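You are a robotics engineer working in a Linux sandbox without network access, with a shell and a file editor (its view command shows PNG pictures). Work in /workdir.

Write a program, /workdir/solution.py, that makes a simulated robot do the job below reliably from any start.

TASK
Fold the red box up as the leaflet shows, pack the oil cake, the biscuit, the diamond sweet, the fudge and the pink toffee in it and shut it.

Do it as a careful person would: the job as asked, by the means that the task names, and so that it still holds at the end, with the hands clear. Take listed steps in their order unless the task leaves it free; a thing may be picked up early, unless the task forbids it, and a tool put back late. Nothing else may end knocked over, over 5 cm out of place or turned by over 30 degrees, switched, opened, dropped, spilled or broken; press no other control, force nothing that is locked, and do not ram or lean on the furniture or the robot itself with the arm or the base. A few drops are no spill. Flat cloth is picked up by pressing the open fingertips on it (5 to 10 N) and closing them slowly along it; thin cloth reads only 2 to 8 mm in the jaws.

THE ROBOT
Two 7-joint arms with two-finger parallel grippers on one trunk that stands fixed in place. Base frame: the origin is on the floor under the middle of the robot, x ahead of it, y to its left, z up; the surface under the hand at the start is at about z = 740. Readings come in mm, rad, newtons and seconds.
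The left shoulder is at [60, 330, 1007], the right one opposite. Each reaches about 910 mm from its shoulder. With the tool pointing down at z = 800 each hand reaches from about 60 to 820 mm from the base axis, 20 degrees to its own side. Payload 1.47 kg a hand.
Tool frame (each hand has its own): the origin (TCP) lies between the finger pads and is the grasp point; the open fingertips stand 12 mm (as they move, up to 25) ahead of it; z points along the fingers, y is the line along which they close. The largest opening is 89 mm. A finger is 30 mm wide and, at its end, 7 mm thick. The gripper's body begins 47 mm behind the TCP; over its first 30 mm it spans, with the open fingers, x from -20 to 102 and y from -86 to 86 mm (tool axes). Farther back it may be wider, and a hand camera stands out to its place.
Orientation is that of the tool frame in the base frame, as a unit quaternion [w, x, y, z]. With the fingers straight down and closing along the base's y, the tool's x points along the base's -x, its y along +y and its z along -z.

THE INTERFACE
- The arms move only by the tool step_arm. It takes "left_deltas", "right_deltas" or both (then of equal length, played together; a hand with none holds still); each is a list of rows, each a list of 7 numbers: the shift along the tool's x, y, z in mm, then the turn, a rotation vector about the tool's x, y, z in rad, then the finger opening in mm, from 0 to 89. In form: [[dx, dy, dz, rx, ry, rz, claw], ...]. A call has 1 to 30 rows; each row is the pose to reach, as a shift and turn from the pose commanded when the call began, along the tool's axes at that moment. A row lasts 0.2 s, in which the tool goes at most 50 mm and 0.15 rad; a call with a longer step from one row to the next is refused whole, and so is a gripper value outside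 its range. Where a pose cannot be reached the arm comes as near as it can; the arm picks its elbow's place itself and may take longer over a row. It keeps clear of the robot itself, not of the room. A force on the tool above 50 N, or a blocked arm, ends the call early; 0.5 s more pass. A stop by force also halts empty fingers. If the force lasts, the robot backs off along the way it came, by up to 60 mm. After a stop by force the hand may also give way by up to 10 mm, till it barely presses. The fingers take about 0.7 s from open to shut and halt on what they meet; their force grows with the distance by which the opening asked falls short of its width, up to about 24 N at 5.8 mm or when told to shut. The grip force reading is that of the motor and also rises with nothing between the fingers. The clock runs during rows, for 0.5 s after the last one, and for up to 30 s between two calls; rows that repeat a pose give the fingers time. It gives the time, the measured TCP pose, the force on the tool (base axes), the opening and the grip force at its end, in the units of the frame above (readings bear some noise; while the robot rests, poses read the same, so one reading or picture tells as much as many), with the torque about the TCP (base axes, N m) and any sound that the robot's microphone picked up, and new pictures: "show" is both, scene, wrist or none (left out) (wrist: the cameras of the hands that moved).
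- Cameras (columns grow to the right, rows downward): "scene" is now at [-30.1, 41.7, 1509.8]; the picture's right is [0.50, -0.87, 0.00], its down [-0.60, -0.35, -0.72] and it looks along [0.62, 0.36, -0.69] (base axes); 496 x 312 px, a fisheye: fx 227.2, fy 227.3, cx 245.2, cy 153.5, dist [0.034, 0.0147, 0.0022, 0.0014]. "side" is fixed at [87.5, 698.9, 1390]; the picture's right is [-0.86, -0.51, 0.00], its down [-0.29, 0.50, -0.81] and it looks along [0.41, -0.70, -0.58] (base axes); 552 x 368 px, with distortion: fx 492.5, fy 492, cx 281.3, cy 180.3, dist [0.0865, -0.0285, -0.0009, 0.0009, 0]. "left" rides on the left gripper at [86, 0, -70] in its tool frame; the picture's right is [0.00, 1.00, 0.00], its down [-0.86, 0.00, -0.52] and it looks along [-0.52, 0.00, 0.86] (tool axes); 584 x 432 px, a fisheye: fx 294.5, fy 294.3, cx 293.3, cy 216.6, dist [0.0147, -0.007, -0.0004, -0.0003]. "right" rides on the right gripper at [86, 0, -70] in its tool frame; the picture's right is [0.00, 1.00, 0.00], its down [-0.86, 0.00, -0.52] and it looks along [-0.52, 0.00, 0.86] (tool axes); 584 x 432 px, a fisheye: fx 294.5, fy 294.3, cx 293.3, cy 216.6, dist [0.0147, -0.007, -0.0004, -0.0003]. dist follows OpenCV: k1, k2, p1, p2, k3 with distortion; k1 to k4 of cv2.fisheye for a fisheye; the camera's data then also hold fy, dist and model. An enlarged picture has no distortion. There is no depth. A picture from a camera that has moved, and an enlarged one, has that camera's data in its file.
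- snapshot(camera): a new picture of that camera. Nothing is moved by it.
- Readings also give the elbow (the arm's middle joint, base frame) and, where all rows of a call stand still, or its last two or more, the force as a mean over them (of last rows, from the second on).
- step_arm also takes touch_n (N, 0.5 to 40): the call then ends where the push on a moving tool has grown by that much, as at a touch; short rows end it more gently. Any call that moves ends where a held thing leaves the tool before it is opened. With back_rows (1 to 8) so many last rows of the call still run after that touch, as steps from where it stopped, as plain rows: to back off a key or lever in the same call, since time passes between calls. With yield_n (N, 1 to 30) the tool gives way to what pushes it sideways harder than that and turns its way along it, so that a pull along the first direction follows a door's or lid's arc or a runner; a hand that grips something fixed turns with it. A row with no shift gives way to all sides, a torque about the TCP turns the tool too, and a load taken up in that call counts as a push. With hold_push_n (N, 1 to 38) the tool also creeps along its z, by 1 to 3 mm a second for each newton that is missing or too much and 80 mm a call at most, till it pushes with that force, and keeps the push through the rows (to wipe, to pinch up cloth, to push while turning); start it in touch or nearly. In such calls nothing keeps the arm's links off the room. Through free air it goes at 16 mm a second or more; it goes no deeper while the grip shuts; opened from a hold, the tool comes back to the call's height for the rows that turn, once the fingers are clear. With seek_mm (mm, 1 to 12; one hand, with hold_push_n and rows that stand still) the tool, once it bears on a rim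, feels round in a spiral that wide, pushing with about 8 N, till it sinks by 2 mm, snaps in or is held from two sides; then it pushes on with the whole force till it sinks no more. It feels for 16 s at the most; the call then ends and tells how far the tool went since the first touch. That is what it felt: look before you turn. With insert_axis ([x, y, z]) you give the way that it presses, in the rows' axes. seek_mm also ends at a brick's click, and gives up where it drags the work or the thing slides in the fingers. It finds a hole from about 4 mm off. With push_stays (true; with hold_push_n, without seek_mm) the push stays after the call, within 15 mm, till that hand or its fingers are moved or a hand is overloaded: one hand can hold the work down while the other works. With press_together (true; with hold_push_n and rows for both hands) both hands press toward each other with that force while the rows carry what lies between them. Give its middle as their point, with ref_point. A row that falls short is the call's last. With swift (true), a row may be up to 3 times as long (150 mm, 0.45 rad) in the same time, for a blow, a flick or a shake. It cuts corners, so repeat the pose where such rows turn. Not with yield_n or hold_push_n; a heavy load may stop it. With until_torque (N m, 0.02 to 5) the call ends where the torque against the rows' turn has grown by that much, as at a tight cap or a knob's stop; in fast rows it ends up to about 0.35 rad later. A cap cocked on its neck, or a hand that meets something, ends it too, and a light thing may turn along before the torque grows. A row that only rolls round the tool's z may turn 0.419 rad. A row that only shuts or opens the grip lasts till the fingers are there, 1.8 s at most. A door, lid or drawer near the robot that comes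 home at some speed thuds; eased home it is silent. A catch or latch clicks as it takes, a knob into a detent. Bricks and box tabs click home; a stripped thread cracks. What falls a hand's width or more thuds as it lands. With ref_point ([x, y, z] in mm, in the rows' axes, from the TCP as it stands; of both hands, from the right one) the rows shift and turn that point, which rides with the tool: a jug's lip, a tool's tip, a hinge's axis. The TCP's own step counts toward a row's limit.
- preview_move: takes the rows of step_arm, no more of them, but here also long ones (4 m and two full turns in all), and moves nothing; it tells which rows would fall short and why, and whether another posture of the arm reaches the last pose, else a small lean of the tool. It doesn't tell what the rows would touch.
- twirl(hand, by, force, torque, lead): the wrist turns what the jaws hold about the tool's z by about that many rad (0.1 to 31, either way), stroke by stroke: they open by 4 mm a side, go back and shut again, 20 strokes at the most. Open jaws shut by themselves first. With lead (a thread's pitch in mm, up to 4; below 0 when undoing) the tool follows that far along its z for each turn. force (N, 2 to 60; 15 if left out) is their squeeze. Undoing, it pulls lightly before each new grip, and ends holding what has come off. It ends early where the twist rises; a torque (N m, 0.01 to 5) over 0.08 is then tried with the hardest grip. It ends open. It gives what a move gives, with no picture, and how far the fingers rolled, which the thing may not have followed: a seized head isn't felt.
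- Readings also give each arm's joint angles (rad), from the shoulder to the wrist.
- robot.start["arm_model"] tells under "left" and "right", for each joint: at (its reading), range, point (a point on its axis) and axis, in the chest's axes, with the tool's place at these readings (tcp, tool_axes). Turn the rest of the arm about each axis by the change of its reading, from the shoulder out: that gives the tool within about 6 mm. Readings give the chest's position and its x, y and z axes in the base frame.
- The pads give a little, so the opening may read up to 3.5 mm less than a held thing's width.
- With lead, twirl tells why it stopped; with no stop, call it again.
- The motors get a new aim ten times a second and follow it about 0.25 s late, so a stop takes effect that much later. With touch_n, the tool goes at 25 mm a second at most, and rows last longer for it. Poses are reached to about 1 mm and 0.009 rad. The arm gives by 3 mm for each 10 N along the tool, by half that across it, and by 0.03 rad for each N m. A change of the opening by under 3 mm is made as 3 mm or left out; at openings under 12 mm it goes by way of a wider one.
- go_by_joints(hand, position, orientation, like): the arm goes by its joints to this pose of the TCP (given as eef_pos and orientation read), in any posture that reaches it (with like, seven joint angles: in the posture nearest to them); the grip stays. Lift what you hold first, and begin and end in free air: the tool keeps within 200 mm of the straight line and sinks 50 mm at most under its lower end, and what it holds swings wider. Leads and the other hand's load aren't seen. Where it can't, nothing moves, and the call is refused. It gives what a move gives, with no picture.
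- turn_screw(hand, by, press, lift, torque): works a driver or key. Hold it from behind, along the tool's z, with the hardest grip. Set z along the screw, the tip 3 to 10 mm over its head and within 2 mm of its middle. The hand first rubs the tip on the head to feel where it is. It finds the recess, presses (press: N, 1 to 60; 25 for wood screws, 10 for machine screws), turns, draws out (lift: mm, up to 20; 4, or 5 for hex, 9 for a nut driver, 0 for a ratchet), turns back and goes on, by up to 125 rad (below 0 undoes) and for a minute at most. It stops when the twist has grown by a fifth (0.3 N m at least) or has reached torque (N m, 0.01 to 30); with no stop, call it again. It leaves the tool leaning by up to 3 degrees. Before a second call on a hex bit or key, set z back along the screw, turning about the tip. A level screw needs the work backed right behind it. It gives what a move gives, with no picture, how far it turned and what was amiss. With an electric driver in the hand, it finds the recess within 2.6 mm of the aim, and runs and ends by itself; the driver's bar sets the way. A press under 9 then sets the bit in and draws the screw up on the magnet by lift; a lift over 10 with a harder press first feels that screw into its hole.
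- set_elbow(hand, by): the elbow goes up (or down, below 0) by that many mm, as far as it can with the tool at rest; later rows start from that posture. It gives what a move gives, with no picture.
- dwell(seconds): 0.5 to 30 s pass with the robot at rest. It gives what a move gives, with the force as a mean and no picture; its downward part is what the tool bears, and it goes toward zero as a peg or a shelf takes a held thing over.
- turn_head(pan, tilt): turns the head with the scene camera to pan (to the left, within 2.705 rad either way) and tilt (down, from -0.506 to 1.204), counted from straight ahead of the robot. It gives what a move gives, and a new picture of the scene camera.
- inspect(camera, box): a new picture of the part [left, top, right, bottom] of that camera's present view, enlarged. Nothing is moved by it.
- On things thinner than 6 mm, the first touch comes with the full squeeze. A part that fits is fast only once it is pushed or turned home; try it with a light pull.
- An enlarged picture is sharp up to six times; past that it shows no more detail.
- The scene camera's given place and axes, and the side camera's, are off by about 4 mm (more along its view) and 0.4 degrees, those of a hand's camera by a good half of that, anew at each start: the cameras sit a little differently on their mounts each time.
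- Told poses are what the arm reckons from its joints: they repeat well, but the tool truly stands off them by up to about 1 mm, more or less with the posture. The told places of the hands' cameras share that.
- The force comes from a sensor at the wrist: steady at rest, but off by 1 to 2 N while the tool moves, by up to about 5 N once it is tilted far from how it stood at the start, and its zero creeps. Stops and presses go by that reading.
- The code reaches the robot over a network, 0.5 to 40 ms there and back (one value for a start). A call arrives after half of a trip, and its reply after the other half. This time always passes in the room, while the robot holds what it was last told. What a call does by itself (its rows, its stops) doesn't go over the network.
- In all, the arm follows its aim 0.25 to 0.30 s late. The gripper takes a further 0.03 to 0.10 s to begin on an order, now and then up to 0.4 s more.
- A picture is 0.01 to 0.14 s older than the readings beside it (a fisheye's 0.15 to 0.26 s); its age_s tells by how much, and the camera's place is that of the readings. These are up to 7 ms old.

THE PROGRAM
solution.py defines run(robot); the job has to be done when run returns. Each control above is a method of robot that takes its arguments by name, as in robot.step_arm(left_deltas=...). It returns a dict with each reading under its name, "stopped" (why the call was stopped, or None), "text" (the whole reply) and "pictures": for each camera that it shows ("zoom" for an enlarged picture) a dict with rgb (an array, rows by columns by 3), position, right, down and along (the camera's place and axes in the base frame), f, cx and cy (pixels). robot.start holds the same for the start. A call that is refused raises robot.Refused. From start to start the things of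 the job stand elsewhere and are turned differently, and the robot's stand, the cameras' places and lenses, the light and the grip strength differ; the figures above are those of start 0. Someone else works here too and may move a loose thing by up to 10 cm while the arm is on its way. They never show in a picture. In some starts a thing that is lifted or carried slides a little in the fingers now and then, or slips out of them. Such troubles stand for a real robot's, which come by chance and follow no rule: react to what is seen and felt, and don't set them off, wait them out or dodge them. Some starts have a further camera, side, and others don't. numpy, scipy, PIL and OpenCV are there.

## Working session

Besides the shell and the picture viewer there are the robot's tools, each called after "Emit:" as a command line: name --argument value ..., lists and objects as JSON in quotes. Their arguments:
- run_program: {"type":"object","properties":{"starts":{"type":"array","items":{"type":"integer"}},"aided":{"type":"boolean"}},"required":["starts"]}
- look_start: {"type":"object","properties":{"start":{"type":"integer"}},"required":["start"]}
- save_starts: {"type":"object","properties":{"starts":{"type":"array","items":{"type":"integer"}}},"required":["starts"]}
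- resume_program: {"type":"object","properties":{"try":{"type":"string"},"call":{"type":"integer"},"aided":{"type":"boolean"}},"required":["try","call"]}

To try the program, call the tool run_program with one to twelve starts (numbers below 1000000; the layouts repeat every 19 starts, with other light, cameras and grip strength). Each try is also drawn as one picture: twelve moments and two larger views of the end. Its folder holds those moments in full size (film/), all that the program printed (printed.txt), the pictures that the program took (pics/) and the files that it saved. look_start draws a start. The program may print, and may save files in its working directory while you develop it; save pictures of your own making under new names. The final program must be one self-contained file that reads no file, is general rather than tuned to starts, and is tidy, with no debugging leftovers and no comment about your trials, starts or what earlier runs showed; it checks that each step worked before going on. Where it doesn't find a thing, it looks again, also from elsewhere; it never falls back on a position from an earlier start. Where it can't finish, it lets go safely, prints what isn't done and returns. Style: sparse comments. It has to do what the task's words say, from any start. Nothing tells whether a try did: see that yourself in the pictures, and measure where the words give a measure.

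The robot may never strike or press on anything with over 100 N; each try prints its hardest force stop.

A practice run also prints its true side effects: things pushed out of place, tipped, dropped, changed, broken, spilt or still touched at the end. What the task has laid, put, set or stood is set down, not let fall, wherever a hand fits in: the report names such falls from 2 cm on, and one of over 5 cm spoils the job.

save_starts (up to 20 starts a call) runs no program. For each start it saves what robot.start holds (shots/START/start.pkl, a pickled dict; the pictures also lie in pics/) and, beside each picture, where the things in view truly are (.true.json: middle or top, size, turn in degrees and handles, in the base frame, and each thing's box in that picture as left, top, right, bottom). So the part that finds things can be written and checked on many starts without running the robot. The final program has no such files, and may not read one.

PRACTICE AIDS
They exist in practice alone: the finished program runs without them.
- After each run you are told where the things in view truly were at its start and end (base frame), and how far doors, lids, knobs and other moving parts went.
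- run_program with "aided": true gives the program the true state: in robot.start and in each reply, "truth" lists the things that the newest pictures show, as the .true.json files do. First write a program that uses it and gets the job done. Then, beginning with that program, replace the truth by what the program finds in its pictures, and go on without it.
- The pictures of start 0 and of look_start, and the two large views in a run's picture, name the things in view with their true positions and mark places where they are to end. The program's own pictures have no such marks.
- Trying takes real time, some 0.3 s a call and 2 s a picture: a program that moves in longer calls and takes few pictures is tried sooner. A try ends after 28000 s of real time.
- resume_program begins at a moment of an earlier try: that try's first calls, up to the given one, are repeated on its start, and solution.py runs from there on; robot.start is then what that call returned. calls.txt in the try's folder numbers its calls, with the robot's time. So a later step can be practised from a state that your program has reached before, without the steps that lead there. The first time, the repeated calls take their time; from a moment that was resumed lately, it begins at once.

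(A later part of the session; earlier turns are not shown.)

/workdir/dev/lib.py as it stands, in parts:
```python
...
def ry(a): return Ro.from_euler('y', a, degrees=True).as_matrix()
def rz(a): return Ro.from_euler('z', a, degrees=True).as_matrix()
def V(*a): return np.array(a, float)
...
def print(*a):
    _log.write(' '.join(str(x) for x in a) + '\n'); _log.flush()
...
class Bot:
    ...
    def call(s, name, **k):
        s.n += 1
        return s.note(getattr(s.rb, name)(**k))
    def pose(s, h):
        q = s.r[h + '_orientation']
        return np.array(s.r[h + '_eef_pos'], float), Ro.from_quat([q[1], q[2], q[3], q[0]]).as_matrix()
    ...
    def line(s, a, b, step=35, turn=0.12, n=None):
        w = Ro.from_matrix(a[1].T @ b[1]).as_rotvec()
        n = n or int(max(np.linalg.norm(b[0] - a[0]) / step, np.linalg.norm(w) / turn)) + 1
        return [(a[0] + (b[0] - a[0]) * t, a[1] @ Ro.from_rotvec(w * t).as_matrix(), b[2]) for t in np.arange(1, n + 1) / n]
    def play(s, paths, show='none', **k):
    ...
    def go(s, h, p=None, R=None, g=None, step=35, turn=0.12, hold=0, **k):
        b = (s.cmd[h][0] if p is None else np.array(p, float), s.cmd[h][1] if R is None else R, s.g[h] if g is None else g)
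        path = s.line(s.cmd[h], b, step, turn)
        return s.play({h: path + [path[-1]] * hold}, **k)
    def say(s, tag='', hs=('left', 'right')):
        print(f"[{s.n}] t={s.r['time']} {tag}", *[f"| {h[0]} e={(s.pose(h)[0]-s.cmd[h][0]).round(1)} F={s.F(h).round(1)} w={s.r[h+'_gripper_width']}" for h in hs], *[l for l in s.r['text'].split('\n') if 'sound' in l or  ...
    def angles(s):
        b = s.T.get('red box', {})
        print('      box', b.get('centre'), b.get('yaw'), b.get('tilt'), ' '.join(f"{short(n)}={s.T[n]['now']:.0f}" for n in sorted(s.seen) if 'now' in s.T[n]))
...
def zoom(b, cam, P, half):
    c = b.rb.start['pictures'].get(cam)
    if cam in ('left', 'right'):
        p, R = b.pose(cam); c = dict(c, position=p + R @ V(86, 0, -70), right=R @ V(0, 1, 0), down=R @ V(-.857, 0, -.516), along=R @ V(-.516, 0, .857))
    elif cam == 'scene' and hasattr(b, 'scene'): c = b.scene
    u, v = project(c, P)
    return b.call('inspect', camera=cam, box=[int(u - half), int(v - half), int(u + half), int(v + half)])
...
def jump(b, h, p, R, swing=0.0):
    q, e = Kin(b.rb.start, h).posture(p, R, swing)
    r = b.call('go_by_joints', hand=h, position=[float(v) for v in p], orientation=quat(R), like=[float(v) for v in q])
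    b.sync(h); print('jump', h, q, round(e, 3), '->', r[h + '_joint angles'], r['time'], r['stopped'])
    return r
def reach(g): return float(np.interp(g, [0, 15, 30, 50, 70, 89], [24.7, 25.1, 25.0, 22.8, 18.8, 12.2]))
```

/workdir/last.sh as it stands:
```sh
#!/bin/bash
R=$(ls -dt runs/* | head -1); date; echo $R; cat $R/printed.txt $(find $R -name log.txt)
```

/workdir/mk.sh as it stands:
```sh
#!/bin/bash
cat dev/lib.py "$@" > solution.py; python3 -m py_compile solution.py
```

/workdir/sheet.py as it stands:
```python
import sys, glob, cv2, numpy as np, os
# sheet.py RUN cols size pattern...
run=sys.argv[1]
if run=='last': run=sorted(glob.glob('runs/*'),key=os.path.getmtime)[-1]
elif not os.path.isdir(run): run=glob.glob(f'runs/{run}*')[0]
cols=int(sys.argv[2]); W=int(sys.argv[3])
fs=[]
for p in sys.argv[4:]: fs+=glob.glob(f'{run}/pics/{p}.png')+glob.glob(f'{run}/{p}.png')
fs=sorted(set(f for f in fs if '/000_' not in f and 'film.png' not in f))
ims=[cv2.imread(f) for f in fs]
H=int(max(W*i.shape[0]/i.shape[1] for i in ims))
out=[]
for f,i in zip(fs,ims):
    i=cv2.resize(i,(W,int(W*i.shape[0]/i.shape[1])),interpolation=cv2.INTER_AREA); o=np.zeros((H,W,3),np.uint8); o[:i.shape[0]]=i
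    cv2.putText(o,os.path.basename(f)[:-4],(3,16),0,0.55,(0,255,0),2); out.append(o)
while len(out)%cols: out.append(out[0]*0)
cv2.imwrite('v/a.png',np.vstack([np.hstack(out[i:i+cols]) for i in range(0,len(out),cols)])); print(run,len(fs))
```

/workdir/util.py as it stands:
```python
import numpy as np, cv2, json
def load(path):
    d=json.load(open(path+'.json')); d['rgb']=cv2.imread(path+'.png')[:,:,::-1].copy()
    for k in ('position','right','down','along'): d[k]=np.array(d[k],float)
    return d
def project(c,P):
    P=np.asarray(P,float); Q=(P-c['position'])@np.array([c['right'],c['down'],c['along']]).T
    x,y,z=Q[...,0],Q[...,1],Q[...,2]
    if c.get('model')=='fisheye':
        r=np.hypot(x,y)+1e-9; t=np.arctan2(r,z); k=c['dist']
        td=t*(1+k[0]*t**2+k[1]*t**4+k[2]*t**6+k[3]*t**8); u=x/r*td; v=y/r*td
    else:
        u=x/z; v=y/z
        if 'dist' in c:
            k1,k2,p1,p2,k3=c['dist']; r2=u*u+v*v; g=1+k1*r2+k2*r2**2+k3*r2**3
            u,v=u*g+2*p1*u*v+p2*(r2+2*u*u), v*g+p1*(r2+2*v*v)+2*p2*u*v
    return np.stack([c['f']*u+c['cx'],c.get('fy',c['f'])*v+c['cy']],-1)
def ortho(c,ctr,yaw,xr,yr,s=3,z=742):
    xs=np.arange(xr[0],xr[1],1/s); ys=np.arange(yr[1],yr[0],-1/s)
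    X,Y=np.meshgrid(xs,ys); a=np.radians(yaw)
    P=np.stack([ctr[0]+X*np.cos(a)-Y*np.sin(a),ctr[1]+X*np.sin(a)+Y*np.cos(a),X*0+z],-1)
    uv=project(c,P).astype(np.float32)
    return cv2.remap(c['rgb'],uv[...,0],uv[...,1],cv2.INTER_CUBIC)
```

```bash
cd /workdir; cat > dev/e5.py <<'EOF'
def run(robot):
    b = Bot(robot)
    c = V(466.4, -104, 740); Rb = rz(-91.0)
    B = lambda *p: c + Rb @ V(*p)
    T0 = np.array([[0, 1, 0], [1, 0, 0], [0, 0, -1.]])
    RL = Rb @ ry(-30) @ rz(90) @ T0
    jump(b, 'right', B(150, 0, 100), Rb @ T0)
    jump(b, 'left', B(-40, 0, 100), RL)
    b.call('snapshot', camera='side'); b.angles()
    tipL = lambda *p: B(*p) - RL[:, 2] * reach(70)
    b.go('left', tipL(20, 0, 25), RL, g=70)
    b.go('left', tipL(20, 0, 0), step=4, touch_n=2); b.say('left touch')
    r = b.go('left', hold=5, hold_push_n=25, push_stays=True, insert_axis=[float(v) for v in RL.T @ V(0, 0, -1)]); b.say('left press'); b.angles()
    for g, tilt, off, x1 in ((0, 0, -7, 124), (50, 4, 25, 124), (50, 4, 25, 121)):
        print('---', g, tilt)
        RR = Rb @ ry(tilt) @ T0
        tipR = lambda *p, R=RR: B(*p) - R @ V(0, off, reach(g))
        b.go('right', tipR(138, 0, 10), RR, g=g, hold=2)
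        b.go('right', tipR(138, 0, -5), step=3, touch_n=2); b.say('touch', ['right'])
        z0 = b.cmd['right'][0][2] - tipR(136, 0, 0)[2]; print('z0', z0)
        b.go('right', tipR(138, 0, z0 - .7))
        b.go('right', tipR(x1, 0, z0 - .7), step=2, hold=2); b.say(f'x={x1}', ['right'])
        r = x1 - 81.5
        for a0, a in ((0, 15), (15, 30), (30, 45), (45, 60)):
            b.play({'right': [(tipR(81.5 + r * np.cos(t), 0, z0 - 0.7 + 50 * np.sin(t)), RR, g) for t in np.radians(np.r_[np.linspace(a0, a, 4)[1:], a])]}); b.say(f'a={a}'); b.angles()
            if b.T['red box right side']['now'] < a / 3: break
        else: break
        b.go('right', b.cmd['right'][0] + Rb @ V(20, 0, 3))
    b.call('snapshot', camera='right'); b.angles()
    b.go('right', tipR(125, 0, 60), hold=2); b.say('off'); b.angles()
    if b.T['red box right side']['now'] < 20: return
    b.call('dwell', seconds=3); b.angles()
    g = 0
    R2 = Rb @ ry(25) @ T0; off = -7
    b.go('right', tipR(150, 0, 70, R=R2), R2, g=0)
    b.go('right', tipR(150, 0, 30, R=R2))
    for x in (105, 95, 85, 75, 65):
        b.go('right', tipR(x, 0, 33, R=R2), step=8, hold=2); b.say(f'x={x}'); b.angles()
        b.go('right', tipR(x + 25, 0, 33, R=R2), step=10, hold=2); b.angles()
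    b.call('dwell', seconds=10); b.angles()
    b.call('snapshot', camera='right'); b.angles()
    b.call('snapshot', camera='side'); b.angles()
EOF
./mk.sh dev/e5.py
```

```text
(no output)
```

Emit:
run_program --starts '[1]' --aided true

```text
start 1: the program ran to its end; ended at 84 s after 47 calls; force stops 0; side effects: sweet box is still touched; picture: runs/009_start1/film.png
truly, at the start (base frame, mm): red box middle [466.0, -104.0, 741.0], turned -91.0 degrees; oil cake middle [642.0, 264.0, 762.0], turned 102.0 degrees; red box inside top [468.0, -104.0, 743.0], turned -91.0 degrees; biscuit middle [617.0, 185.0, 756.0], turned 102.0 degrees; diamond sweet middle [562.0, 247.0, 756.0], turned 110.0 degrees; fudge middle [536.0, 168.0, 758.0], turned -174.0 degrees; pink toffee middle [482.0, 230.0, 757.0], turned 95.0 degrees; red box back wall middle [573.0, -106.0, 741.0], turned to -0.0 degrees (shut 90.0, open 0.0); red box left back ear middle [574.0, 1.0, 741.0], turned to 0.0 degrees (shut 90.0, open 0.0); red box left side middle [468.0, 3.0, 741.0], turned to -0.0 degrees (shut 90.0, open 0.0); cotton wick middle [445.0, 352.0, 757.0], turned 90.0 degrees; cotton wick middle [395.0, 352.0, 757.0], turned 90.0 degrees; cotton wick middle [495.0, 352.0, 757.0], turned 90.0 degrees; red box right back ear middle [570.0, -212.0, 741.0], turned to 0.0 degrees (shut 90.0, open 0.0); red box right side middle [464.0, -210.0, 741.0], turned to -0.0 degrees (shut 90.0, open 0.0); red box lid middle [674.0, -108.0, 741.0], turned to 0.0 degrees (shut 90.0, open 0.0)
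truly, at the end (base frame, mm): red box middle [468.0, -105.0, 741.0], turned -91.0 degrees; oil cake middle [642.0, 264.0, 762.0], turned 102.0 degrees; red box inside top [469.0, -105.0, 743.0], turned -91.0 degrees; biscuit middle [617.0, 185.0, 756.0], turned 102.0 degrees; diamond sweet middle [562.0, 247.0, 756.0], turned 110.0 degrees; fudge middle [536.0, 168.0, 758.0], turned -174.0 degrees; pink toffee middle [482.0, 230.0, 757.0], turned 95.0 degrees; red box right side middle [466.0, -209.0, 753.0], turned to 28.3 degrees (shut 90.0, open 0.0); red box back wall middle [574.0, -107.0, 741.0], turned to 0.1 degrees (shut 90.0, open 0.0); red box front wall middle [361.0, -104.0, 742.0], turned to 0.0 degrees (shut 90.0, open 0.0); red box right front ear middle [359.0, -207.0, 753.0], turned to -0.0 degrees (shut 90.0, open 0.0); red box right back ear middle [572.0, -210.0, 753.0], turned to 0.0 degrees (shut 90.0, open 0.0); red box left side middle [469.0, 1.0, 742.0], turned to 0.0 degrees (shut 90.0, open 0.0); red box wall top middle [332.0, -103.0, 742.0], turned to -0.0 degrees (shut 90.0, open 0.0); red box left back ear middle [575.0, 0.0, 742.0], turned to 0.0 degrees (shut 90.0, open 0.0); red box left front ear middle [362.0, 3.0, 742.0], turned to -0.0 degrees (shut 90.0, open 0.0)
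truly, parts that move: red box back wall turns from 90 (shut) to 0 (open) degrees: -0 at the start, -0 to 0.1 on the way, 0.1 at the end; red box left back ear turns from 90 (shut) to 0 (open) degrees: 0 at the start, 0 to 0 on the way, 0 at the end; red box left side turns from 90 (shut) to 0 (open) degrees: -0 at the start, -0 to -0 on the way, 0 at the end; red box right back ear turns from 90 (shut) to 0 (open) degrees: 0 at the start, 0 to 0 on the way, 0 at the end; red box right side turns from 90 (shut) to 0 (open) degrees: -0 at the start, -0 to 62.4 on the way, 28.3 at the end; red box lid turns from 90 (shut) to 0 (open) degrees: 0 at the start, 0 to 0 on the way, 0 at the end; red box right front ear turns from 90 (shut) to 0 (open) degrees: -0 at the start, -0 to -0 on the way, -0 at the end; red box front wall turns from 90 (shut) to 0 (open) degrees: -0 at the start, -0 to -0 on the way, 0 at the end
```

```bash
cd /workdir; ./last.sh | cut -c1-230; python3 sheet.py last 2 500 '*'
```

```text
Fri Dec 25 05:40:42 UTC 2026
runs/009_start1
jump right [ 0.19  0.01 -0.    2.43 -0.    0.7   0.2 ] 0.0 -> [0.019, 0.01, 0.166, 2.435, 0.0, 0.698, 0.204] 3.9 None
jump left [0.58 0.35 0.11 2.09 0.82 0.51 1.55] 0.0 -> [0.6, 0.344, 0.094, 2.093, 0.827, 0.515, 1.545] 9.3 None
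      box [466.0, -104.0, 741.0] -91.0 0 BW=-0 FW=-0 LBE=0 LFE=-0 LS=-0 RBE=0 RFE=-0 RS=-0 WT=-0
[5] t=12.2 left touch | l e=[ 0.6  0.4 -0. ] F=[0.2 0.4 0.8] w=69.8 | r e=[ 0.4 -0.1  0.1] F=[ 0.5  0.2 -0.1] w=88.9
[6] t=14.0 left press | l e=[0. 0. 0.] F=[-4.2  5.1 19.3] w=74.2 | r e=[0.1 0.1 0.4] F=[ 0.5  0.2 -0.1] w=88.9
      box [466.0, -104.0, 741.0] -91.0 0 BW=0 FW=0 LBE=0 LFE=0 LS=0 RBE=0 RFE=0 RS=0 WT=-0
--- 0 0
[8] t=17.0 touch | r e=[-0.1  0.9 -0. ] F=[0.4 0.  0. ] w=0.0
z0 0.300000000351929
[10] t=20.9 x=124 | r e=[ 0.6 -6.1  0.7] F=[-1.  -9.4  6. ] w=0.0
[11] t=22.2 a=15 | l e=[ 0.2 -0.2  0. ] F=[-5.6  6.1 25.6] w=74.5 | r e=[ 0.7 -6.1 -2.4] F=[ 3.  -9.8 -1.6] w=0.0
      box [466.0, -104.0, 741.0] -91.0 0 BW=0 FW=0 LBE=0 LFE=0 LS=0 RBE=0 RFE=0 RS=11 WT=-0
[12] t=23.6 a=30 | l e=[ 0.2 -0.2  0. ] F=[-5.4  6.  25.2] w=74.2 | r e=[-0.5 -0.2 -1.3] F=[ 0.4  0.2 -0.1] w=0.0
      box [466.0, -104.0, 741.0] -91.0 0 BW=0 FW=0 LBE=0 LFE=0 LS=0 RBE=0 RFE=0 RS=0 WT=-0
--- 50 4
[15] t=27.3 touch | r e=[-0.5 -0.1 -0. ] F=[0.1 0.1 0.5] w=49.7
z0 0.7116278107590688
[17] t=30.4 x=124 | r e=[ 0.3 -5.9  0.1] F=[  0.2 -10.2   3.1] w=51.5
[18] t=31.7 a=15 | l e=[ 0.3 -0.3  0. ] F=[-5.4  5.6 25.2] w=74.2 | r e=[-0.2 -6.  -1.7] F=[  1.6 -10.   -1.2] w=51.5
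      box [466.0, -105.0, 741.0] -91.0 0 BW=0 FW=0 LBE=0 LFE=0 LS=0 RBE=0 RFE=0 RS=13 WT=-0
[19] t=33.1 a=30 | l e=[ 0.3 -0.3  0. ] F=[-5.2  5.9 25.6] w=74.2 | r e=[-0.1 -5.3 -1.1] F=[ 0.2 -9.7  0.1] w=51.5
      box [466.0, -105.0, 741.0] -91.0 0 BW=0 FW=0 LBE=0 LFE=0 LS=0 RBE=0 RFE=0 RS=28 WT=-0
[20] t=34.4 a=45 | l e=[ 0.3 -0.3  0. ] F=[-5.1  5.4 25.1] w=74.2 | r e=[-0.1 -0.   0. ] F=[ 0.2  0.2 -0.2] w=49.7
      box [467.0, -105.0, 741.0] -91.0 0 BW=0 FW=0 LBE=0 LFE=0 LS=0 RBE=0 RFE=0 RS=9 WT=-0
--- 50 4
[23] t=38.8 touch | r e=[ 0.9  0.7 -0. ] F=[ 0.1  0.2 -0.1] w=49.7
z0 0.9116278107269409
[25] t=42.4 x=121 | r e=[ 0.9 -7.8 -0.2] F=[  0.5 -13.5   1.9] w=52.6
[26] t=43.8 a=15 | l e=[ 0.5 -0.4  0. ] F=[-5.   5.5 25.3] w=74.2 | r e=[ 1.2 -6.1 -0.5] F=[  0.6 -10.9   1.2] w=51.8
      box [467.0, -105.0, 741.0] -91.0 0 BW=0 FW=0 LBE=0 LFE=0 LS=0 RBE=0 RFE=0 RS=23 WT=-0
[27] t=45.1 a=30 | l e=[ 0.5 -0.3  0. ] F=[-4.9  5.5 25.1] w=74.2 | r e=[ 1.1 -3.9 -0.7] F=[ 1.2 -7.2  0.4] w=51.1
      box [467.0, -105.0, 741.0] -91.0 0 BW=0 FW=0 LBE=0 LFE=0 LS=0 RBE=0 RFE=0 RS=39 WT=-0
[28] t=46.5 a=45 | l e=[ 0.5 -0.3  0. ] F=[-4.9  5.5 25. ] w=74.2 | r e=[ 0.8 -1.7 -2. ] F=[ 0.7 -4.1 -1.1] w=50.4
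      box [467.0, -105.0, 741.0] -91.0 0 BW=0 FW=0 LBE=0 LFE=0 LS=0 RBE=0 RFE=0 RS=54 WT=-0
[29] t=47.8 a=60 | l e=[0.7 0.2 0.5] F=[-6.5  8.6 25.6] w=73.1 | r e=[-0.3 -4.4 -4.4] F=[ 2.5 -7.3 -6.1] w=49.3
      box [467.0, -105.0, 741.0] -91.0 0 BW=0 FW=0 LBE=0 LFE=0 LS=0 RBE=0 RFE=0 RS=62 WT=-0
      box [467.0, -105.0, 741.0] -91.0 0 BW=0 FW=0 LBE=0 LFE=0 LS=0 RBE=0 RFE=0 RS=62 WT=-0
[31] t=49.8 off | l e=[ 0.7 -0.6  0.1] F=[-4.5  5.4 24.2] w=74.2 | r e=[ 0.6 -0.3 -0.1] F=[0.3 0.1 0.1] w=49.7
      box [467.0, -105.0, 741.0] -91.0 0 BW=0 FW=0 LBE=0 LFE=0 LS=0 RBE=0 RFE=0 RS=28 WT=-0
      box [467.0, -105.0, 741.0] -91.0 0 BW=0 FW=0 LBE=0 LFE=0 LS=0 RBE=0 RFE=0 RS=28 WT=-0
[35] t=57.7 x=105 | l e=[ 0.7 -0.8  0.1] F=[-4.4  5.1 24. ] w=74.2 | r e=[ 0.4  0.2 -0.2] F=[ 0.5  0.4 -0.2] w=0.0
      box [467.0, -105.0, 741.0] -91.0 0 BW=0 FW=0 LBE=0 LFE=0 LS=0 RBE=0 RFE=0 RS=28 WT=-0
      box [467.0, -105.0, 741.0] -91.0 0 BW=0 FW=0 LBE=0 LFE=0 LS=0 RBE=0 RFE=0 RS=28 WT=-0
[37] t=61.2 x=95 | l e=[ 0.8 -0.9  0.1] F=[-4.4  5.  23.9] w=74.2 | r e=[ 0.6  0.2 -0.1] F=[ 0.3  0.2 -0.2] w=0.0
      box [467.0, -105.0, 741.0] -91.0 0 BW=0 FW=0 LBE=0 LFE=0 LS=0 RBE=0 RFE=0 RS=28 WT=-0
      box [467.0, -105.0, 741.0] -91.0 0 BW=0 FW=0 LBE=0 LFE=0 LS=0 RBE=0 RFE=0 RS=28 WT=-0
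[39] t=64.7 x=85 | l e=[ 0.8 -1.   0.1] F=[-4.2  4.8 23.8] w=74.2 | r e=[ 0.1 -0.   0.1] F=[ 0.2  0.1 -0.2] w=0.0
      box [467.0, -105.0, 741.0] -91.0 0 BW=0 FW=0 LBE=0 LFE=0 LS=0 RBE=0 RFE=-0 RS=28 WT=-0
      box [467.0, -105.0, 741.0] -91.0 0 BW=0 FW=0 LBE=0 LFE=0 LS=0 RBE=0 RFE=-0 RS=28 WT=-0
[41] t=68.2 x=75 | l e=[ 0.8 -1.1  0.1] F=[-4.2  4.7 23.8] w=74.2 | r e=[ 0.4 -0.2 -0.4] F=[ 0.4  0.2 -0.3] w=0.0
      box [467.0, -105.0, 741.0] -91.0 0 BW=0 FW=0 LBE=0 LFE=0 LS=0 RBE=0 RFE=-0 RS=28 WT=-0
      box [467.0, -105.0, 741.0] -91.0 0 BW=0 FW=0 LBE=0 LFE=0 LS=0 RBE=0 RFE=-0 RS=28 WT=-0
[43] t=71.7 x=65 | l e=[ 1.  -1.3  0.1] F=[-4.2  4.5 23.7] w=74.2 | r e=[ 0.7 -0.3 -0.3] F=[ 0.2  0.2 -0.2] w=0.0
      box [467.0, -105.0, 741.0] -91.0 0 BW=0 FW=0 LBE=0 LFE=0 LS=0 RBE=0 RFE=-0 RS=28 WT=-0
      box [467.0, -105.0, 741.0] -91.0 0 BW=0 FW=0 LBE=0 LFE=0 LS=0 RBE=0 RFE=-0 RS=28 WT=-0
      box [468.0, -105.0, 741.0] -91.0 0 BW=0 FW=0 LBE=0 LFE=-0 LS=0 RBE=0 RFE=-0 RS=28 WT=-0
      box [468.0, -105.0, 741.0] -91.0 0 BW=0 FW=0 LBE=0 LFE=-0 LS=0 RBE=0 RFE=-0 RS=28 WT=-0
      box [468.0, -105.0, 741.0] -91.0 0 BW=0 FW=0 LBE=0 LFE=-0 LS=0 RBE=0 RFE=-0 RS=28 WT=-0
runs/009_start1 4
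```

```bash
cd /workdir; ls runs/009_start1/film; python3 sheet.py last 2 584 '*right' 'film/06*' 'film/07*'
```

```text
00_0s.png
01_9s.png
02_15s.png
03_27s.png
04_33s.png
05_39s.png
06_45s.png
07_53s.png
08_59s.png
09_70s.png
10_84s.png
11_84s.png
runs/009_start1 4
```

View /workdir/v/a.png

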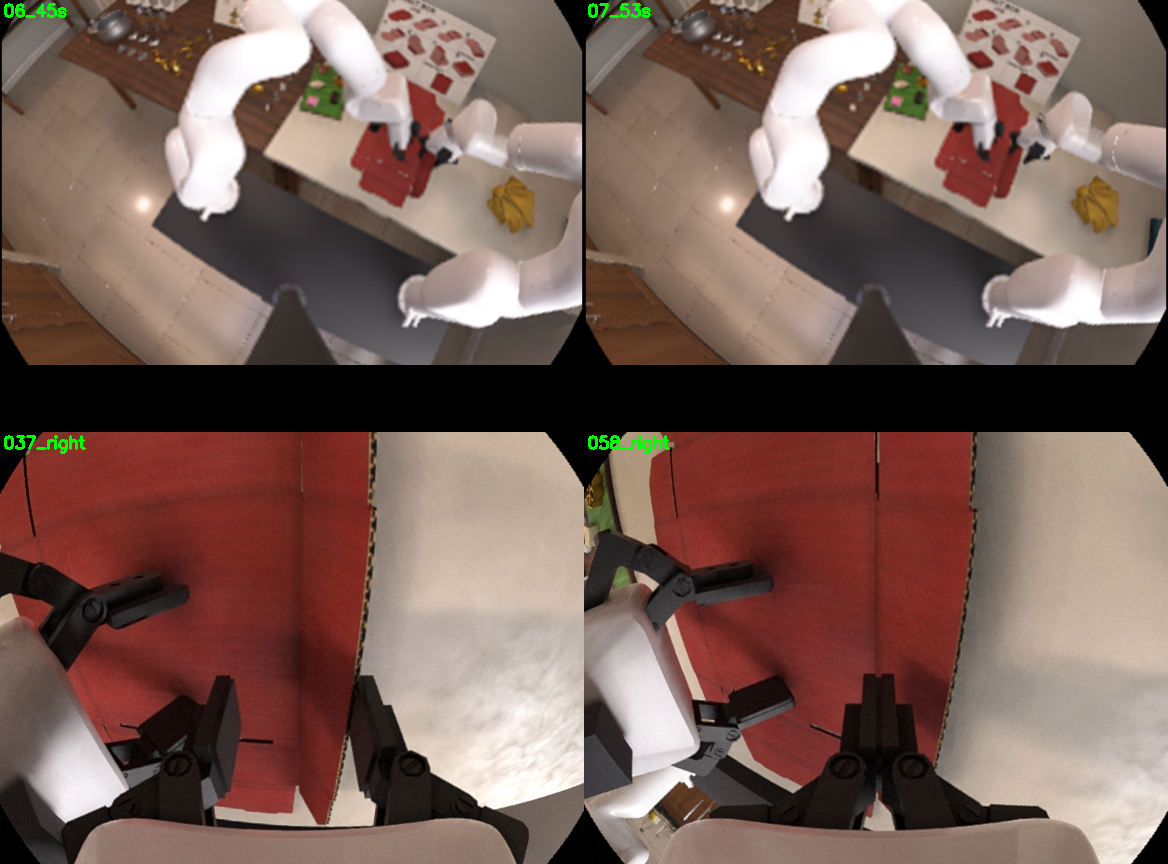

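```bash
cd /workdir; python3 -c "
from util import *
import pickle
ims=[]
for s in range(19):
    d=pickle.load(open(f'shots/{s}/start.pkl','rb'))
    a=ortho(d['pictures']['right'],(0,0),-90,(-400,750),(100,950),s=0.42,z=741)
    sc=ortho(d['pictures']['scene'],(0,0),-90,(-400,750),(100,950),s=0.42,z=741)
    m=(a.sum(2)<150)[...,None]; a=np.where(m,sc,a).copy()
    for x in range(200,900,100): cv2.line(a,(0,int((950-x)*.42)),(500,int((950-x)*.42)),(0,0,255) if x!=500 else (0,255,255),1)
    for y in range(-400,750,100): cv2.line(a,(int((y+400)*.42),0),(int((y+400)*.42),500),(0,0,255) if y else (0,255,255),1)
    cv2.putText(a,str(s),(5,25),0,0.9,(0,255,0),2); ims.append(a)
ims.append(ims[0]*0)
cv2.imwrite('v/a.png',np.vstack([np.hstack(ims[i*4:i*4+4]) for i in range(5)])[:,:,::-1])
"
```

```text
(no output)
```

View /workdir/v/a.png

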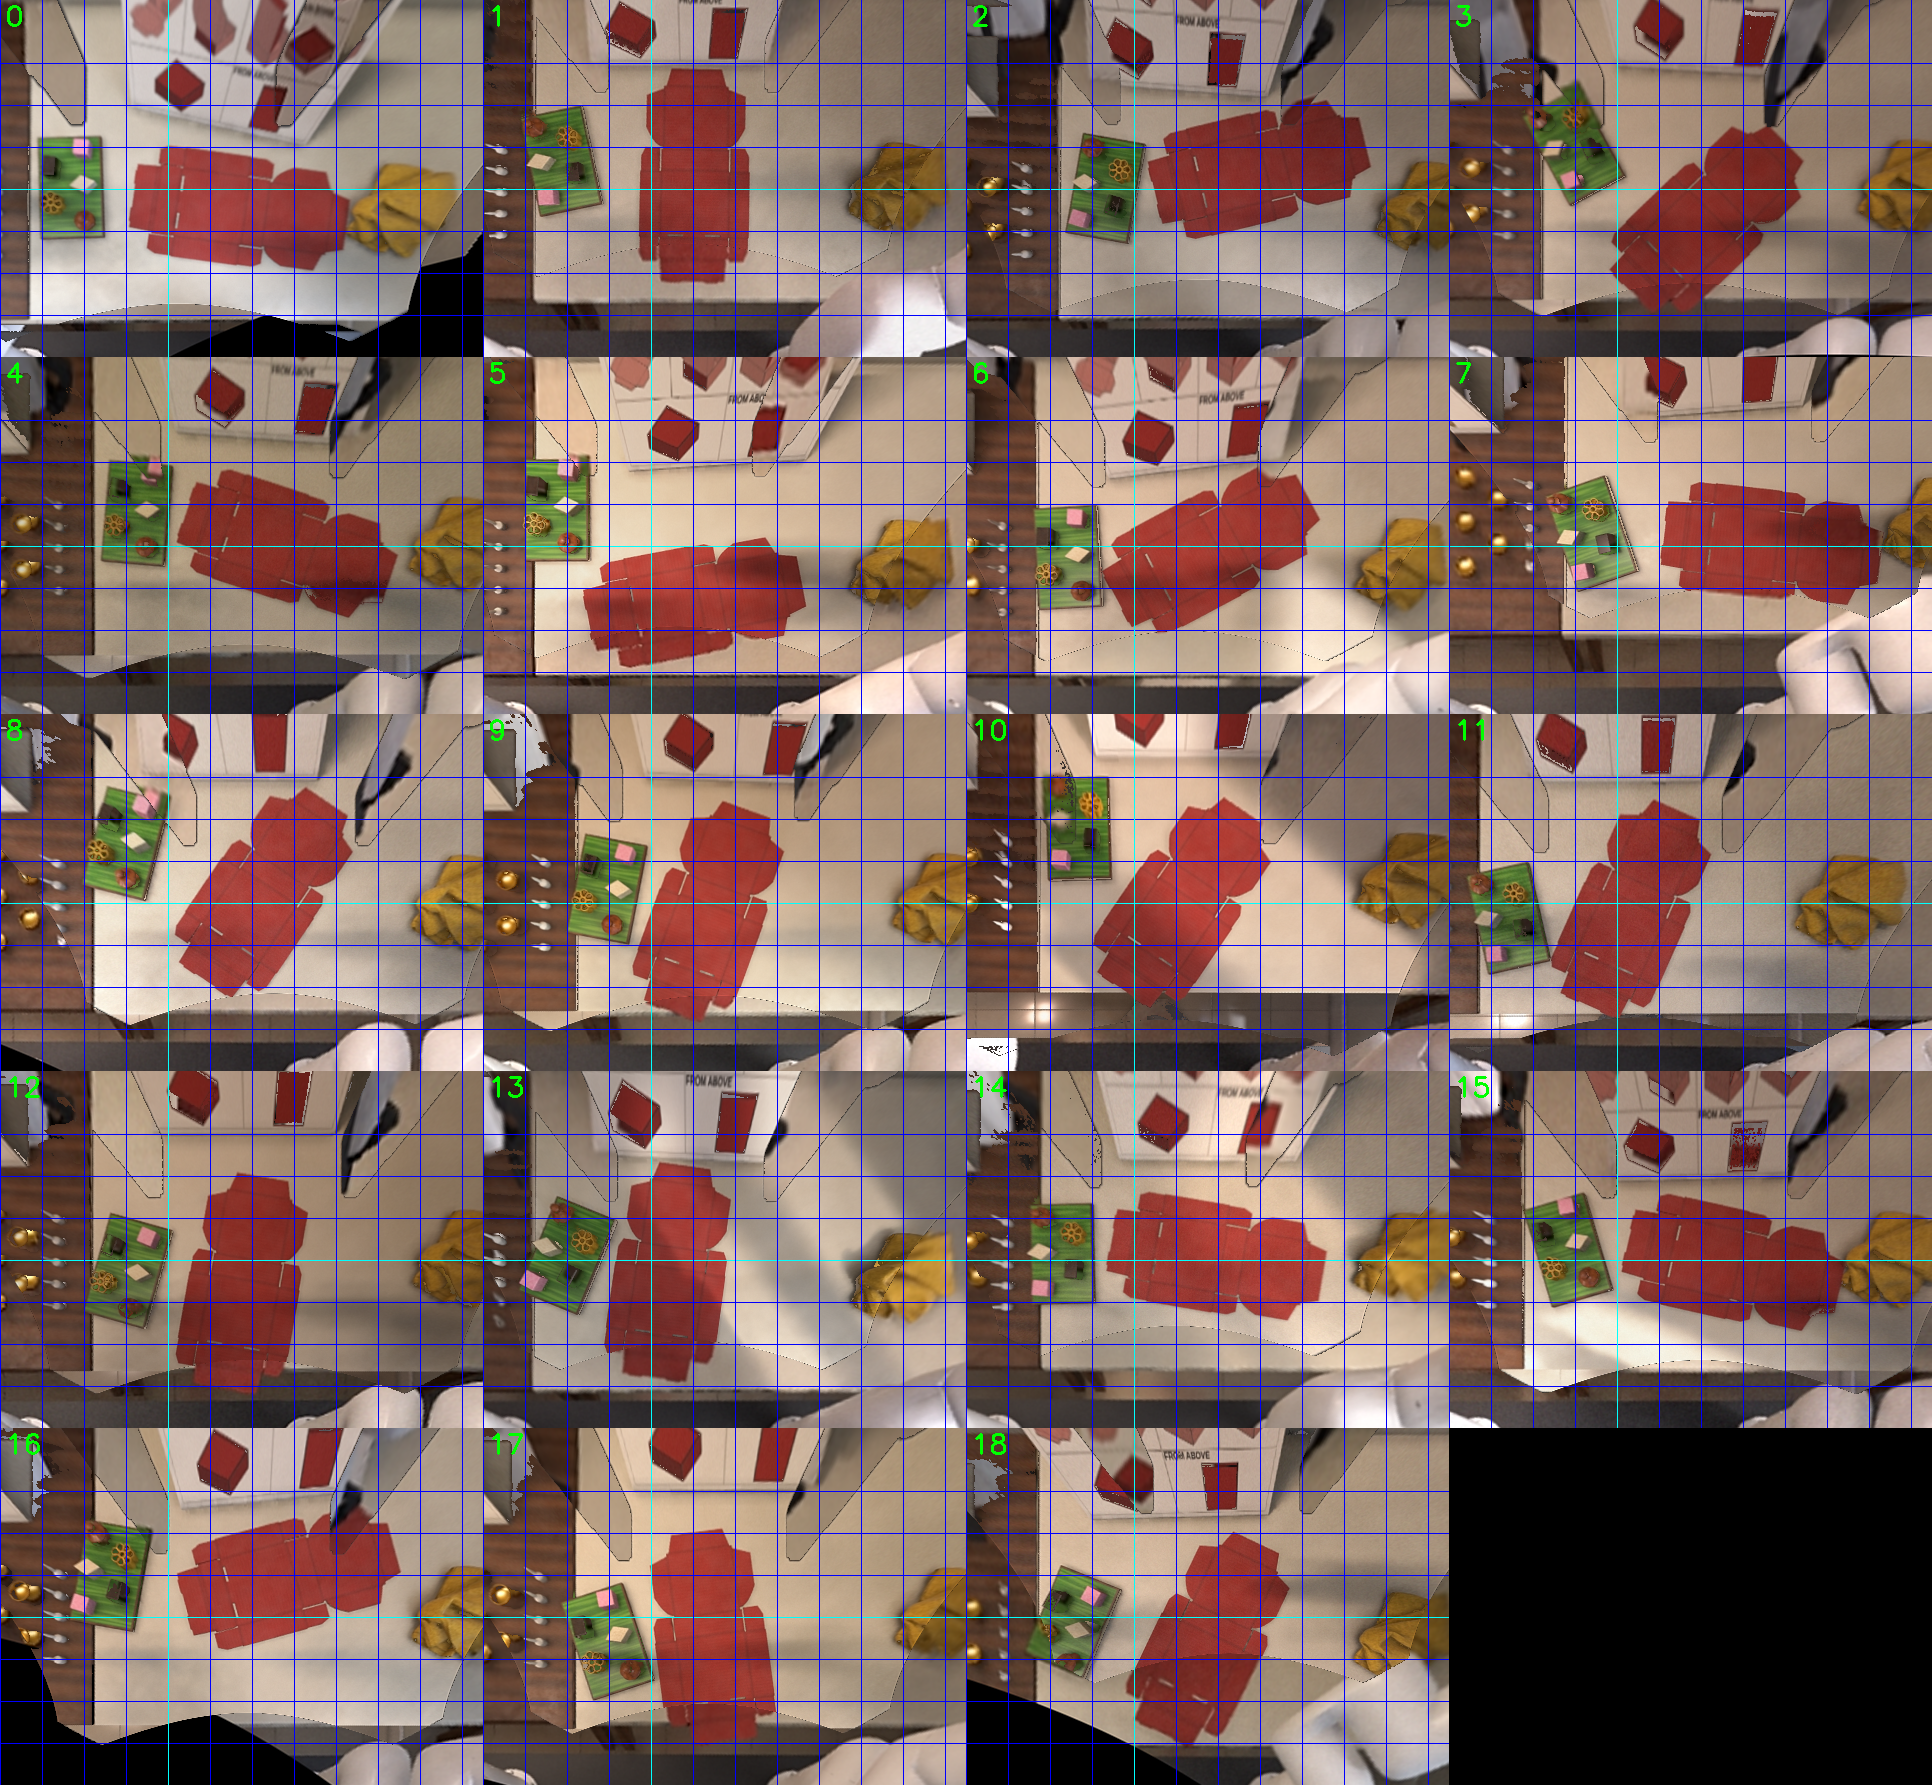

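```bash
cd /workdir; cat > dev/e6.py <<'EOF'
def run(robot):
    b = Bot(robot)
    c = V(466.4, -104, 740); Rb = rz(-91.0)
    B = lambda *p: c + Rb @ V(*p)
    T0 = np.array([[0, 1, 0], [1, 0, 0], [0, 0, -1.]])
    RL = Rb @ ry(-15) @ T0
    jump(b, 'right', B(150, 0, 100), Rb @ T0)
    jump(b, 'left', B(-60, 0, 100), RL)
    b.call('snapshot', camera='side'); b.angles()
    tipL = lambda *p: B(*p) - RL[:, 2] * reach(0)
    b.go('left', tipL(-20, 0, 15), RL, g=0, hold=2)
    b.go('left', tipL(-20, 0, 0), step=4, touch_n=2); b.say('left touch')
    r = b.go('left', hold=5, hold_push_n=25, push_stays=True, insert_axis=[float(v) for v in RL.T @ V(0, 0, -1)]); b.say('left press'); b.angles()
    def pad(x, z, tilt, g=50):
        R = Rb @ ry(tilt) @ T0
        return B(x, 0, z) - R @ V(0, g / 2, reach(g)), R, g
    b.go('right', *pad(138, 10, 4), hold=2)
    b.go('right', *pad(138, -5, 4), step=3, touch_n=2); b.say('touch', ['right'])
    z0 = b.cmd['right'][0][2] - pad(138, 0, 4)[0][2]; print('z0', z0)
    b.play({'right': [pad(x, z0 - .7, 4) for x in (136, 133, 131, 129, 127, 125, 123, 121, 121)]}); b.say('edge')
    b.play({'right': [pad(*a) for a in ((120.7, 4, 4), (119.7, 8, 4), (118, 11, 6), (115, 13, 9), (112, 14, 13))]}); b.say('lift'); b.angles()
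    b.play({'right': [pad(*a) for a in ((108, 15, 17), (103, 16, 21), (98, 17, 24), (94, 18, 25), (91.5, 19, 25))]}); b.say('ramp'); b.angles()
    def grip(th, g=0, rho=20):
        R = Rb @ ry(90 - th) @ T0; t = np.radians(th)
        return B(81.5 + rho * np.cos(t), 0, 1.5 + rho * np.sin(t)) - R @ V(0, 0, reach(g)), R, g
    b.play({'right': [pad(91.5, 19, 25, 36), pad(91.5, 19, 25, 22), grip(65, 12), grip(65), grip(65), grip(65)]}); b.say('grip'); b.angles()
    b.call('snapshot', camera='right')
    b.go('left', tipL(-25, 0, 60)); b.go('left', tipL(-220, 0, 160)); b.angles()
    th = 65
    for top in (90, 110, 125, 140, 140):
        n = int((top - th) / 7.5) + 1
        b.play({'right': [grip(t) for t in np.linspace(th, top, n + 1)[1:]] + [grip(top)] * 2}); b.say(f'top {top}', ['right']); print(b.r['right_wrist_torque']); b.angles()
        th = top - 38
        b.play({'right': [grip(t) for t in np.linspace(top, th, 7)[1:]] + [grip(th)]}); b.angles()
        b.go('right', *grip(th, 24), hold=3); b.angles()
        b.go('right', *grip(th, 0), hold=3)
    b.go('right', *grip(th, 24), hold=3)
    b.go('right', B(80, 0, 120)); b.call('dwell', seconds=10); b.angles()
    b.call('snapshot', camera='right')
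    r = b.call('turn_head', pan=-0.3, tilt=0.75); b.scene = r['pictures']['scene']
    for R, g in ((rz(180) @ D, 0), (rz(180) @ D, 50), (rz(180) @ D, 89), (rz(-90) @ D, 89)):
        b.go('right', V(430, -100, 950), R, g=g, hold=3)
        r = zoom(b, 'scene', V(430, -100, 1040), 48)
        pickle.dump((r['pictures']['zoom'], b.pose('right'), g), open(f'grip_{b.n}.pkl', 'wb'))
EOF
./mk.sh dev/e6.py
```

```text
(no output)
```

Emit:
run_program --starts '[1]' --aided true

```text
start 1: the program crashed; ended at 20 s after 11 calls; force stops 1, the hardest at 50 N; side effects: sweet box is still touched; picture: runs/010_start1/film.png
truly, at the start (base frame, mm): red box middle [466.0, -104.0, 741.0], turned -91.0 degrees; oil cake middle [642.0, 264.0, 762.0], turned 102.0 degrees; red box inside top [468.0, -104.0, 743.0], turned -91.0 degrees; biscuit middle [617.0, 185.0, 756.0], turned 102.0 degrees; diamond sweet middle [562.0, 247.0, 756.0], turned 110.0 degrees; fudge middle [536.0, 168.0, 758.0], turned -174.0 degrees; pink toffee middle [482.0, 230.0, 757.0], turned 95.0 degrees; red box back wall middle [573.0, -106.0, 741.0], turned to -0.0 degrees (shut 90.0, open 0.0); red box left back ear middle [574.0, 1.0, 741.0], turned to 0.0 degrees (shut 90.0, open 0.0); red box left side middle [468.0, 3.0, 741.0], turned to -0.0 degrees (shut 90.0, open 0.0); cotton wick middle [445.0, 352.0, 757.0], turned 90.0 degrees; cotton wick middle [395.0, 352.0, 757.0], turned 90.0 degrees; cotton wick middle [495.0, 352.0, 757.0], turned 90.0 degrees; red box right back ear middle [570.0, -212.0, 741.0], turned to 0.0 degrees (shut 90.0, open 0.0); red box right side middle [464.0, -210.0, 741.0], turned to -0.0 degrees (shut 90.0, open 0.0); red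 box lid middle [674.0, -108.0, 741.0], turned to 0.0 degrees (shut 90.0, open 0.0)
truly, at the end (base frame, mm): red box middle [470.0, -99.0, 741.0], turned -92.0 degrees; oil cake middle [642.0, 264.0, 762.0], turned 102.0 degrees; red box inside top [472.0, -99.0, 743.0], turned -92.0 degrees; biscuit middle [617.0, 185.0, 756.0], turned 102.0 degrees; diamond sweet middle [562.0, 247.0, 756.0], turned 110.0 degrees; fudge middle [536.0, 168.0, 758.0], turned -174.0 degrees; pink toffee middle [482.0, 230.0, 757.0], turned 95.0 degrees; red box right side middle [467.0, -205.0, 742.0], turned to 0.0 degrees (shut 90.0, open 0.0); red box left side middle [473.0, 8.0, 742.0], turned to 0.2 degrees (shut 90.0, open 0.0); red box right front ear middle [360.0, -202.0, 742.0], turned to 0.0 degrees (shut 90.0, open 0.0); red box front wall middle [363.0, -96.0, 742.0], turned to 0.2 degrees (shut 90.0, open 0.0); red box back wall middle [577.0, -102.0, 742.0], turned to 0.0 degrees (shut 90.0, open 0.0); red box right back ear middle [573.0, -208.0, 742.0], turned to 0.0 degrees (shut 90.0, open 0.0); red box left back ear middle [579.0, 5.0, 742.0], turned to 0.4 degrees (shut 90.0, open 0.0); red box wall top middle [335.0, -95.0, 742.0], turned to -0.0 degrees (shut 90.0, open 0.0); red box left front ear middle [365.0, 11.0, 742.0], turned to 0.2 degrees (shut 90.0, open 0.0)
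truly, parts that move: red box back wall turns from 90 (shut) to 0 (open) degrees: -0 at the start, -0 to 0.1 on the way, 0 at the end; red box left back ear turns from 90 (shut) to 0 (open) degrees: 0 at the start, 0 to 0.4 on the way, 0.4 at the end; red box left side turns from 90 (shut) to 0 (open) degrees: -0 at the start, -0 to 0.2 on the way, 0.2 at the end; red box right back ear turns from 90 (shut) to 0 (open) degrees: 0 at the start, 0 to 0 on the way, 0 at the end; red box right side turns from 90 (shut) to 0 (open) degrees: -0 at the start, -0 to -0 on the way, 0 at the end; red box lid turns from 90 (shut) to 0 (open) degrees: 0 at the start, 0 to 0 on the way, 0 at the end; red box right front ear turns from 90 (shut) to 0 (open) degrees: -0 at the start, -0 to -0 on the way, 0 at the end; red box front wall turns from 90 (shut) to 0 (open) degrees: -0 at the start, -0 to 0.2 on the way, 0.2 at the end
Traceback (most recent call last):
  File "solution.py", line 154, in run
    b.play({'right': [pad(*a) for a in ((108, 15, 17), (103, 16, 21), (98, 17, 24), (94, 18, 25), (91.5, 19, 25))]}); b.say('ramp'); b.angles()
    ~~~~~~^^^^^^^^^^^^^^^^^^^^^^^^^^^^^^^^^^^^^^^^^^^^^^^^^^^^^^^^^^^^^^^^^^^^^^^^^^^^^^^^^^^^^^^^^^^^^^^^^^^^^^^^^^
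  File "solution.py", line 47, in play
    r = s.call('step_arm', **kw, **k)
  File "solution.py", line 26, in call
    return s.note(getattr(s.rb, name)(**k))
                  ~~~~~~~~~~~~~~~~~~~^^^^^
Refused: row 1 steps farther than a row can; nothing moved
```

```bash
cd /workdir; ./last.sh | cut -c1-230; python3 sheet.py last 3 600 '*'
```

```text
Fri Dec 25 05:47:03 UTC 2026
runs/010_start1
Traceback (most recent call last):
  File "solution.py", line 154, in run
    b.play({'right': [pad(*a) for a in ((108, 15, 17), (103, 16, 21), (98, 17, 24), (94, 18, 25), (91.5, 19, 25))]}); b.say('ramp'); b.angles()
    ~~~~~~^^^^^^^^^^^^^^^^^^^^^^^^^^^^^^^^^^^^^^^^^^^^^^^^^^^^^^^^^^^^^^^^^^^^^^^^^^^^^^^^^^^^^^^^^^^^^^^^^^^^^^^^^^
  File "solution.py", line 47, in play
    r = s.call('step_arm', **kw, **k)
  File "solution.py", line 26, in call
    return s.note(getattr(s.rb, name)(**k))
                  ~~~~~~~~~~~~~~~~~~~^^^^^
Refused: row 1 steps farther than a row can; nothing moved
jump right [ 0.19  0.01 -0.    2.43 -0.    0.7   0.2 ] 0.0 -> [0.021, 0.012, 0.164, 2.431, -0.002, 0.703, 0.204] 3.9 None
jump left [0.65 0.34 0.05 2.04 0.33 0.62 0.42] 0.0 -> [0.656, 0.344, 0.037, 2.035, 0.335, 0.627, 0.415] 8.1 None
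      box [466.0, -104.0, 741.0] -91.0 0 BW=-0 FW=-0 LBE=0 LFE=-0 LS=-0 RBE=0 RFE=-0 RS=-0 WT=-0
[5] t=11.0 left touch | l e=[ 0.1  0.6 -0. ] F=[0.2 0.  1.1] w=0.0 | r e=[ 0.   0.  -0.1] F=[0.1 0.4 0. ] w=88.9
[6] t=12.7 left press | l e=[0. 0. 0.] F=[-5.1  5.3 19.9] w=0.0 | r e=[-0.4  0.1  0.2] F=[0.1 0.3 0.1] w=88.9
      box [468.0, -106.0, 741.0] -91.0 0 BW=0 FW=0 LBE=0 LFE=0 LS=0 RBE=0 RFE=-0 RS=0 WT=-0
[8] t=15.9 touch | r e=[-0.8 -0.4 -0. ] F=[0.4 0.2 0. ] w=50.0
z0 1.1116278106950404
[9] t=18.2 edge | l e=[0.8 0.8 0.1] F=[-4.8  7.2 24. ] w=0.0 | r e=[-0.1 -9.2 -0.4] F=[  0.8 -15.5   1.5] w=52.9
    stopped in row 5 (left hand): the force on the tool passed its limit at 50 N (the readings are from after the stop); the commanded pose is now the measured one
[10] t=19.7 lift | l e=[1.4 1.9 1.5] F=[-0.3  1.4  3.7] w=0.0 | r e=[0. 0. 0.] F=[ 0.6 -0.8  0.2] w=50.0
      box [470.0, -99.0, 741.0] -92.0 0 BW=0 FW=0 LBE=0 LFE=0 LS=0 RBE=0 RFE=0 RS=0 WT=-0
runs/010_start1 1
```

View /workdir/v/a.png

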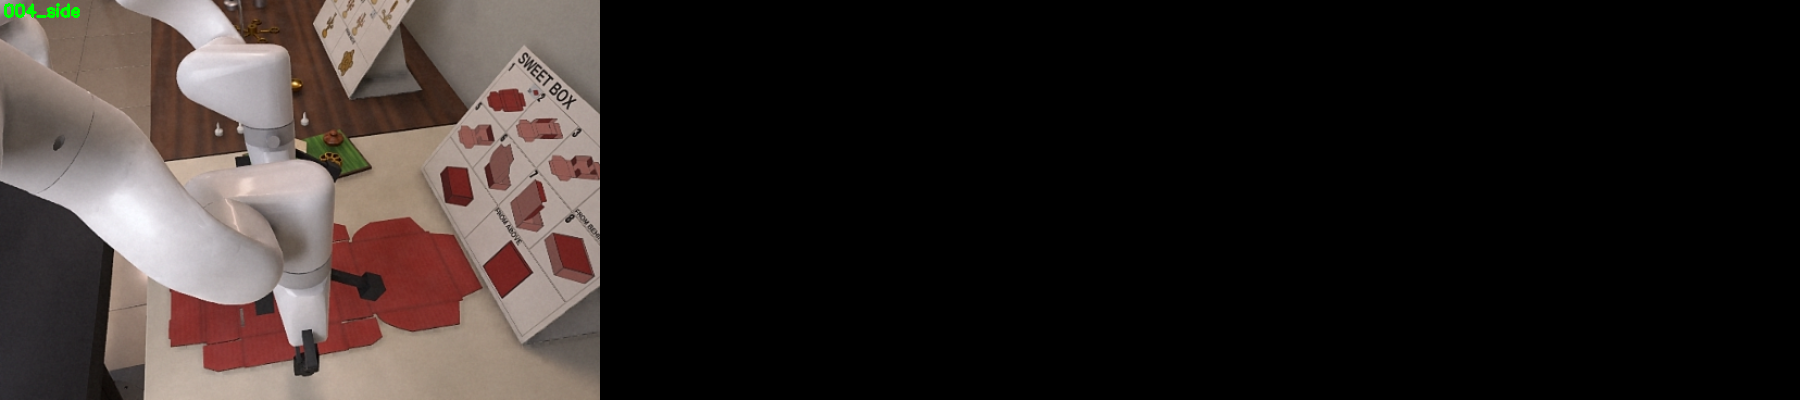

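```bash
cd /workdir; cat > dev/e7.py <<'EOF'
def run(robot):
    b = Bot(robot)
    r = b.call('turn_head', pan=-0.3, tilt=0.75); b.scene = r['pictures']['scene']
    P = V(430, -100, 1000)
    a = P + V(0, 0, 80) - b.scene['position']; a /= np.linalg.norm(a)
    side = np.cross(a, V(0, 0, 1)); side /= np.linalg.norm(side)
    R0 = np.array([a, side, np.cross(a, side)]).T
    print(R0)
    jump(b, 'right', P, R0)
    for R, g in ((R0, 0), (R0, 50), (R0, 89), (R0 @ rz(-90), 89)):
        b.go('right', P, R, g=g, hold=3); b.say()
        r = zoom(b, 'scene', P - 85 * R[:, 2], 52)
        pickle.dump((r['pictures']['zoom'], b.pose('right'), g), open(f'grip_{b.n}.pkl', 'wb'))
    r = zoom(b, 'scene', P - 200 * R[:, 2], 100)
    pickle.dump((r['pictures']['zoom'], b.pose('right'), g), open(f'grip_{b.n}.pkl', 'wb'))
EOF
./mk.sh dev/e7.py
```

```text
(no output)
```

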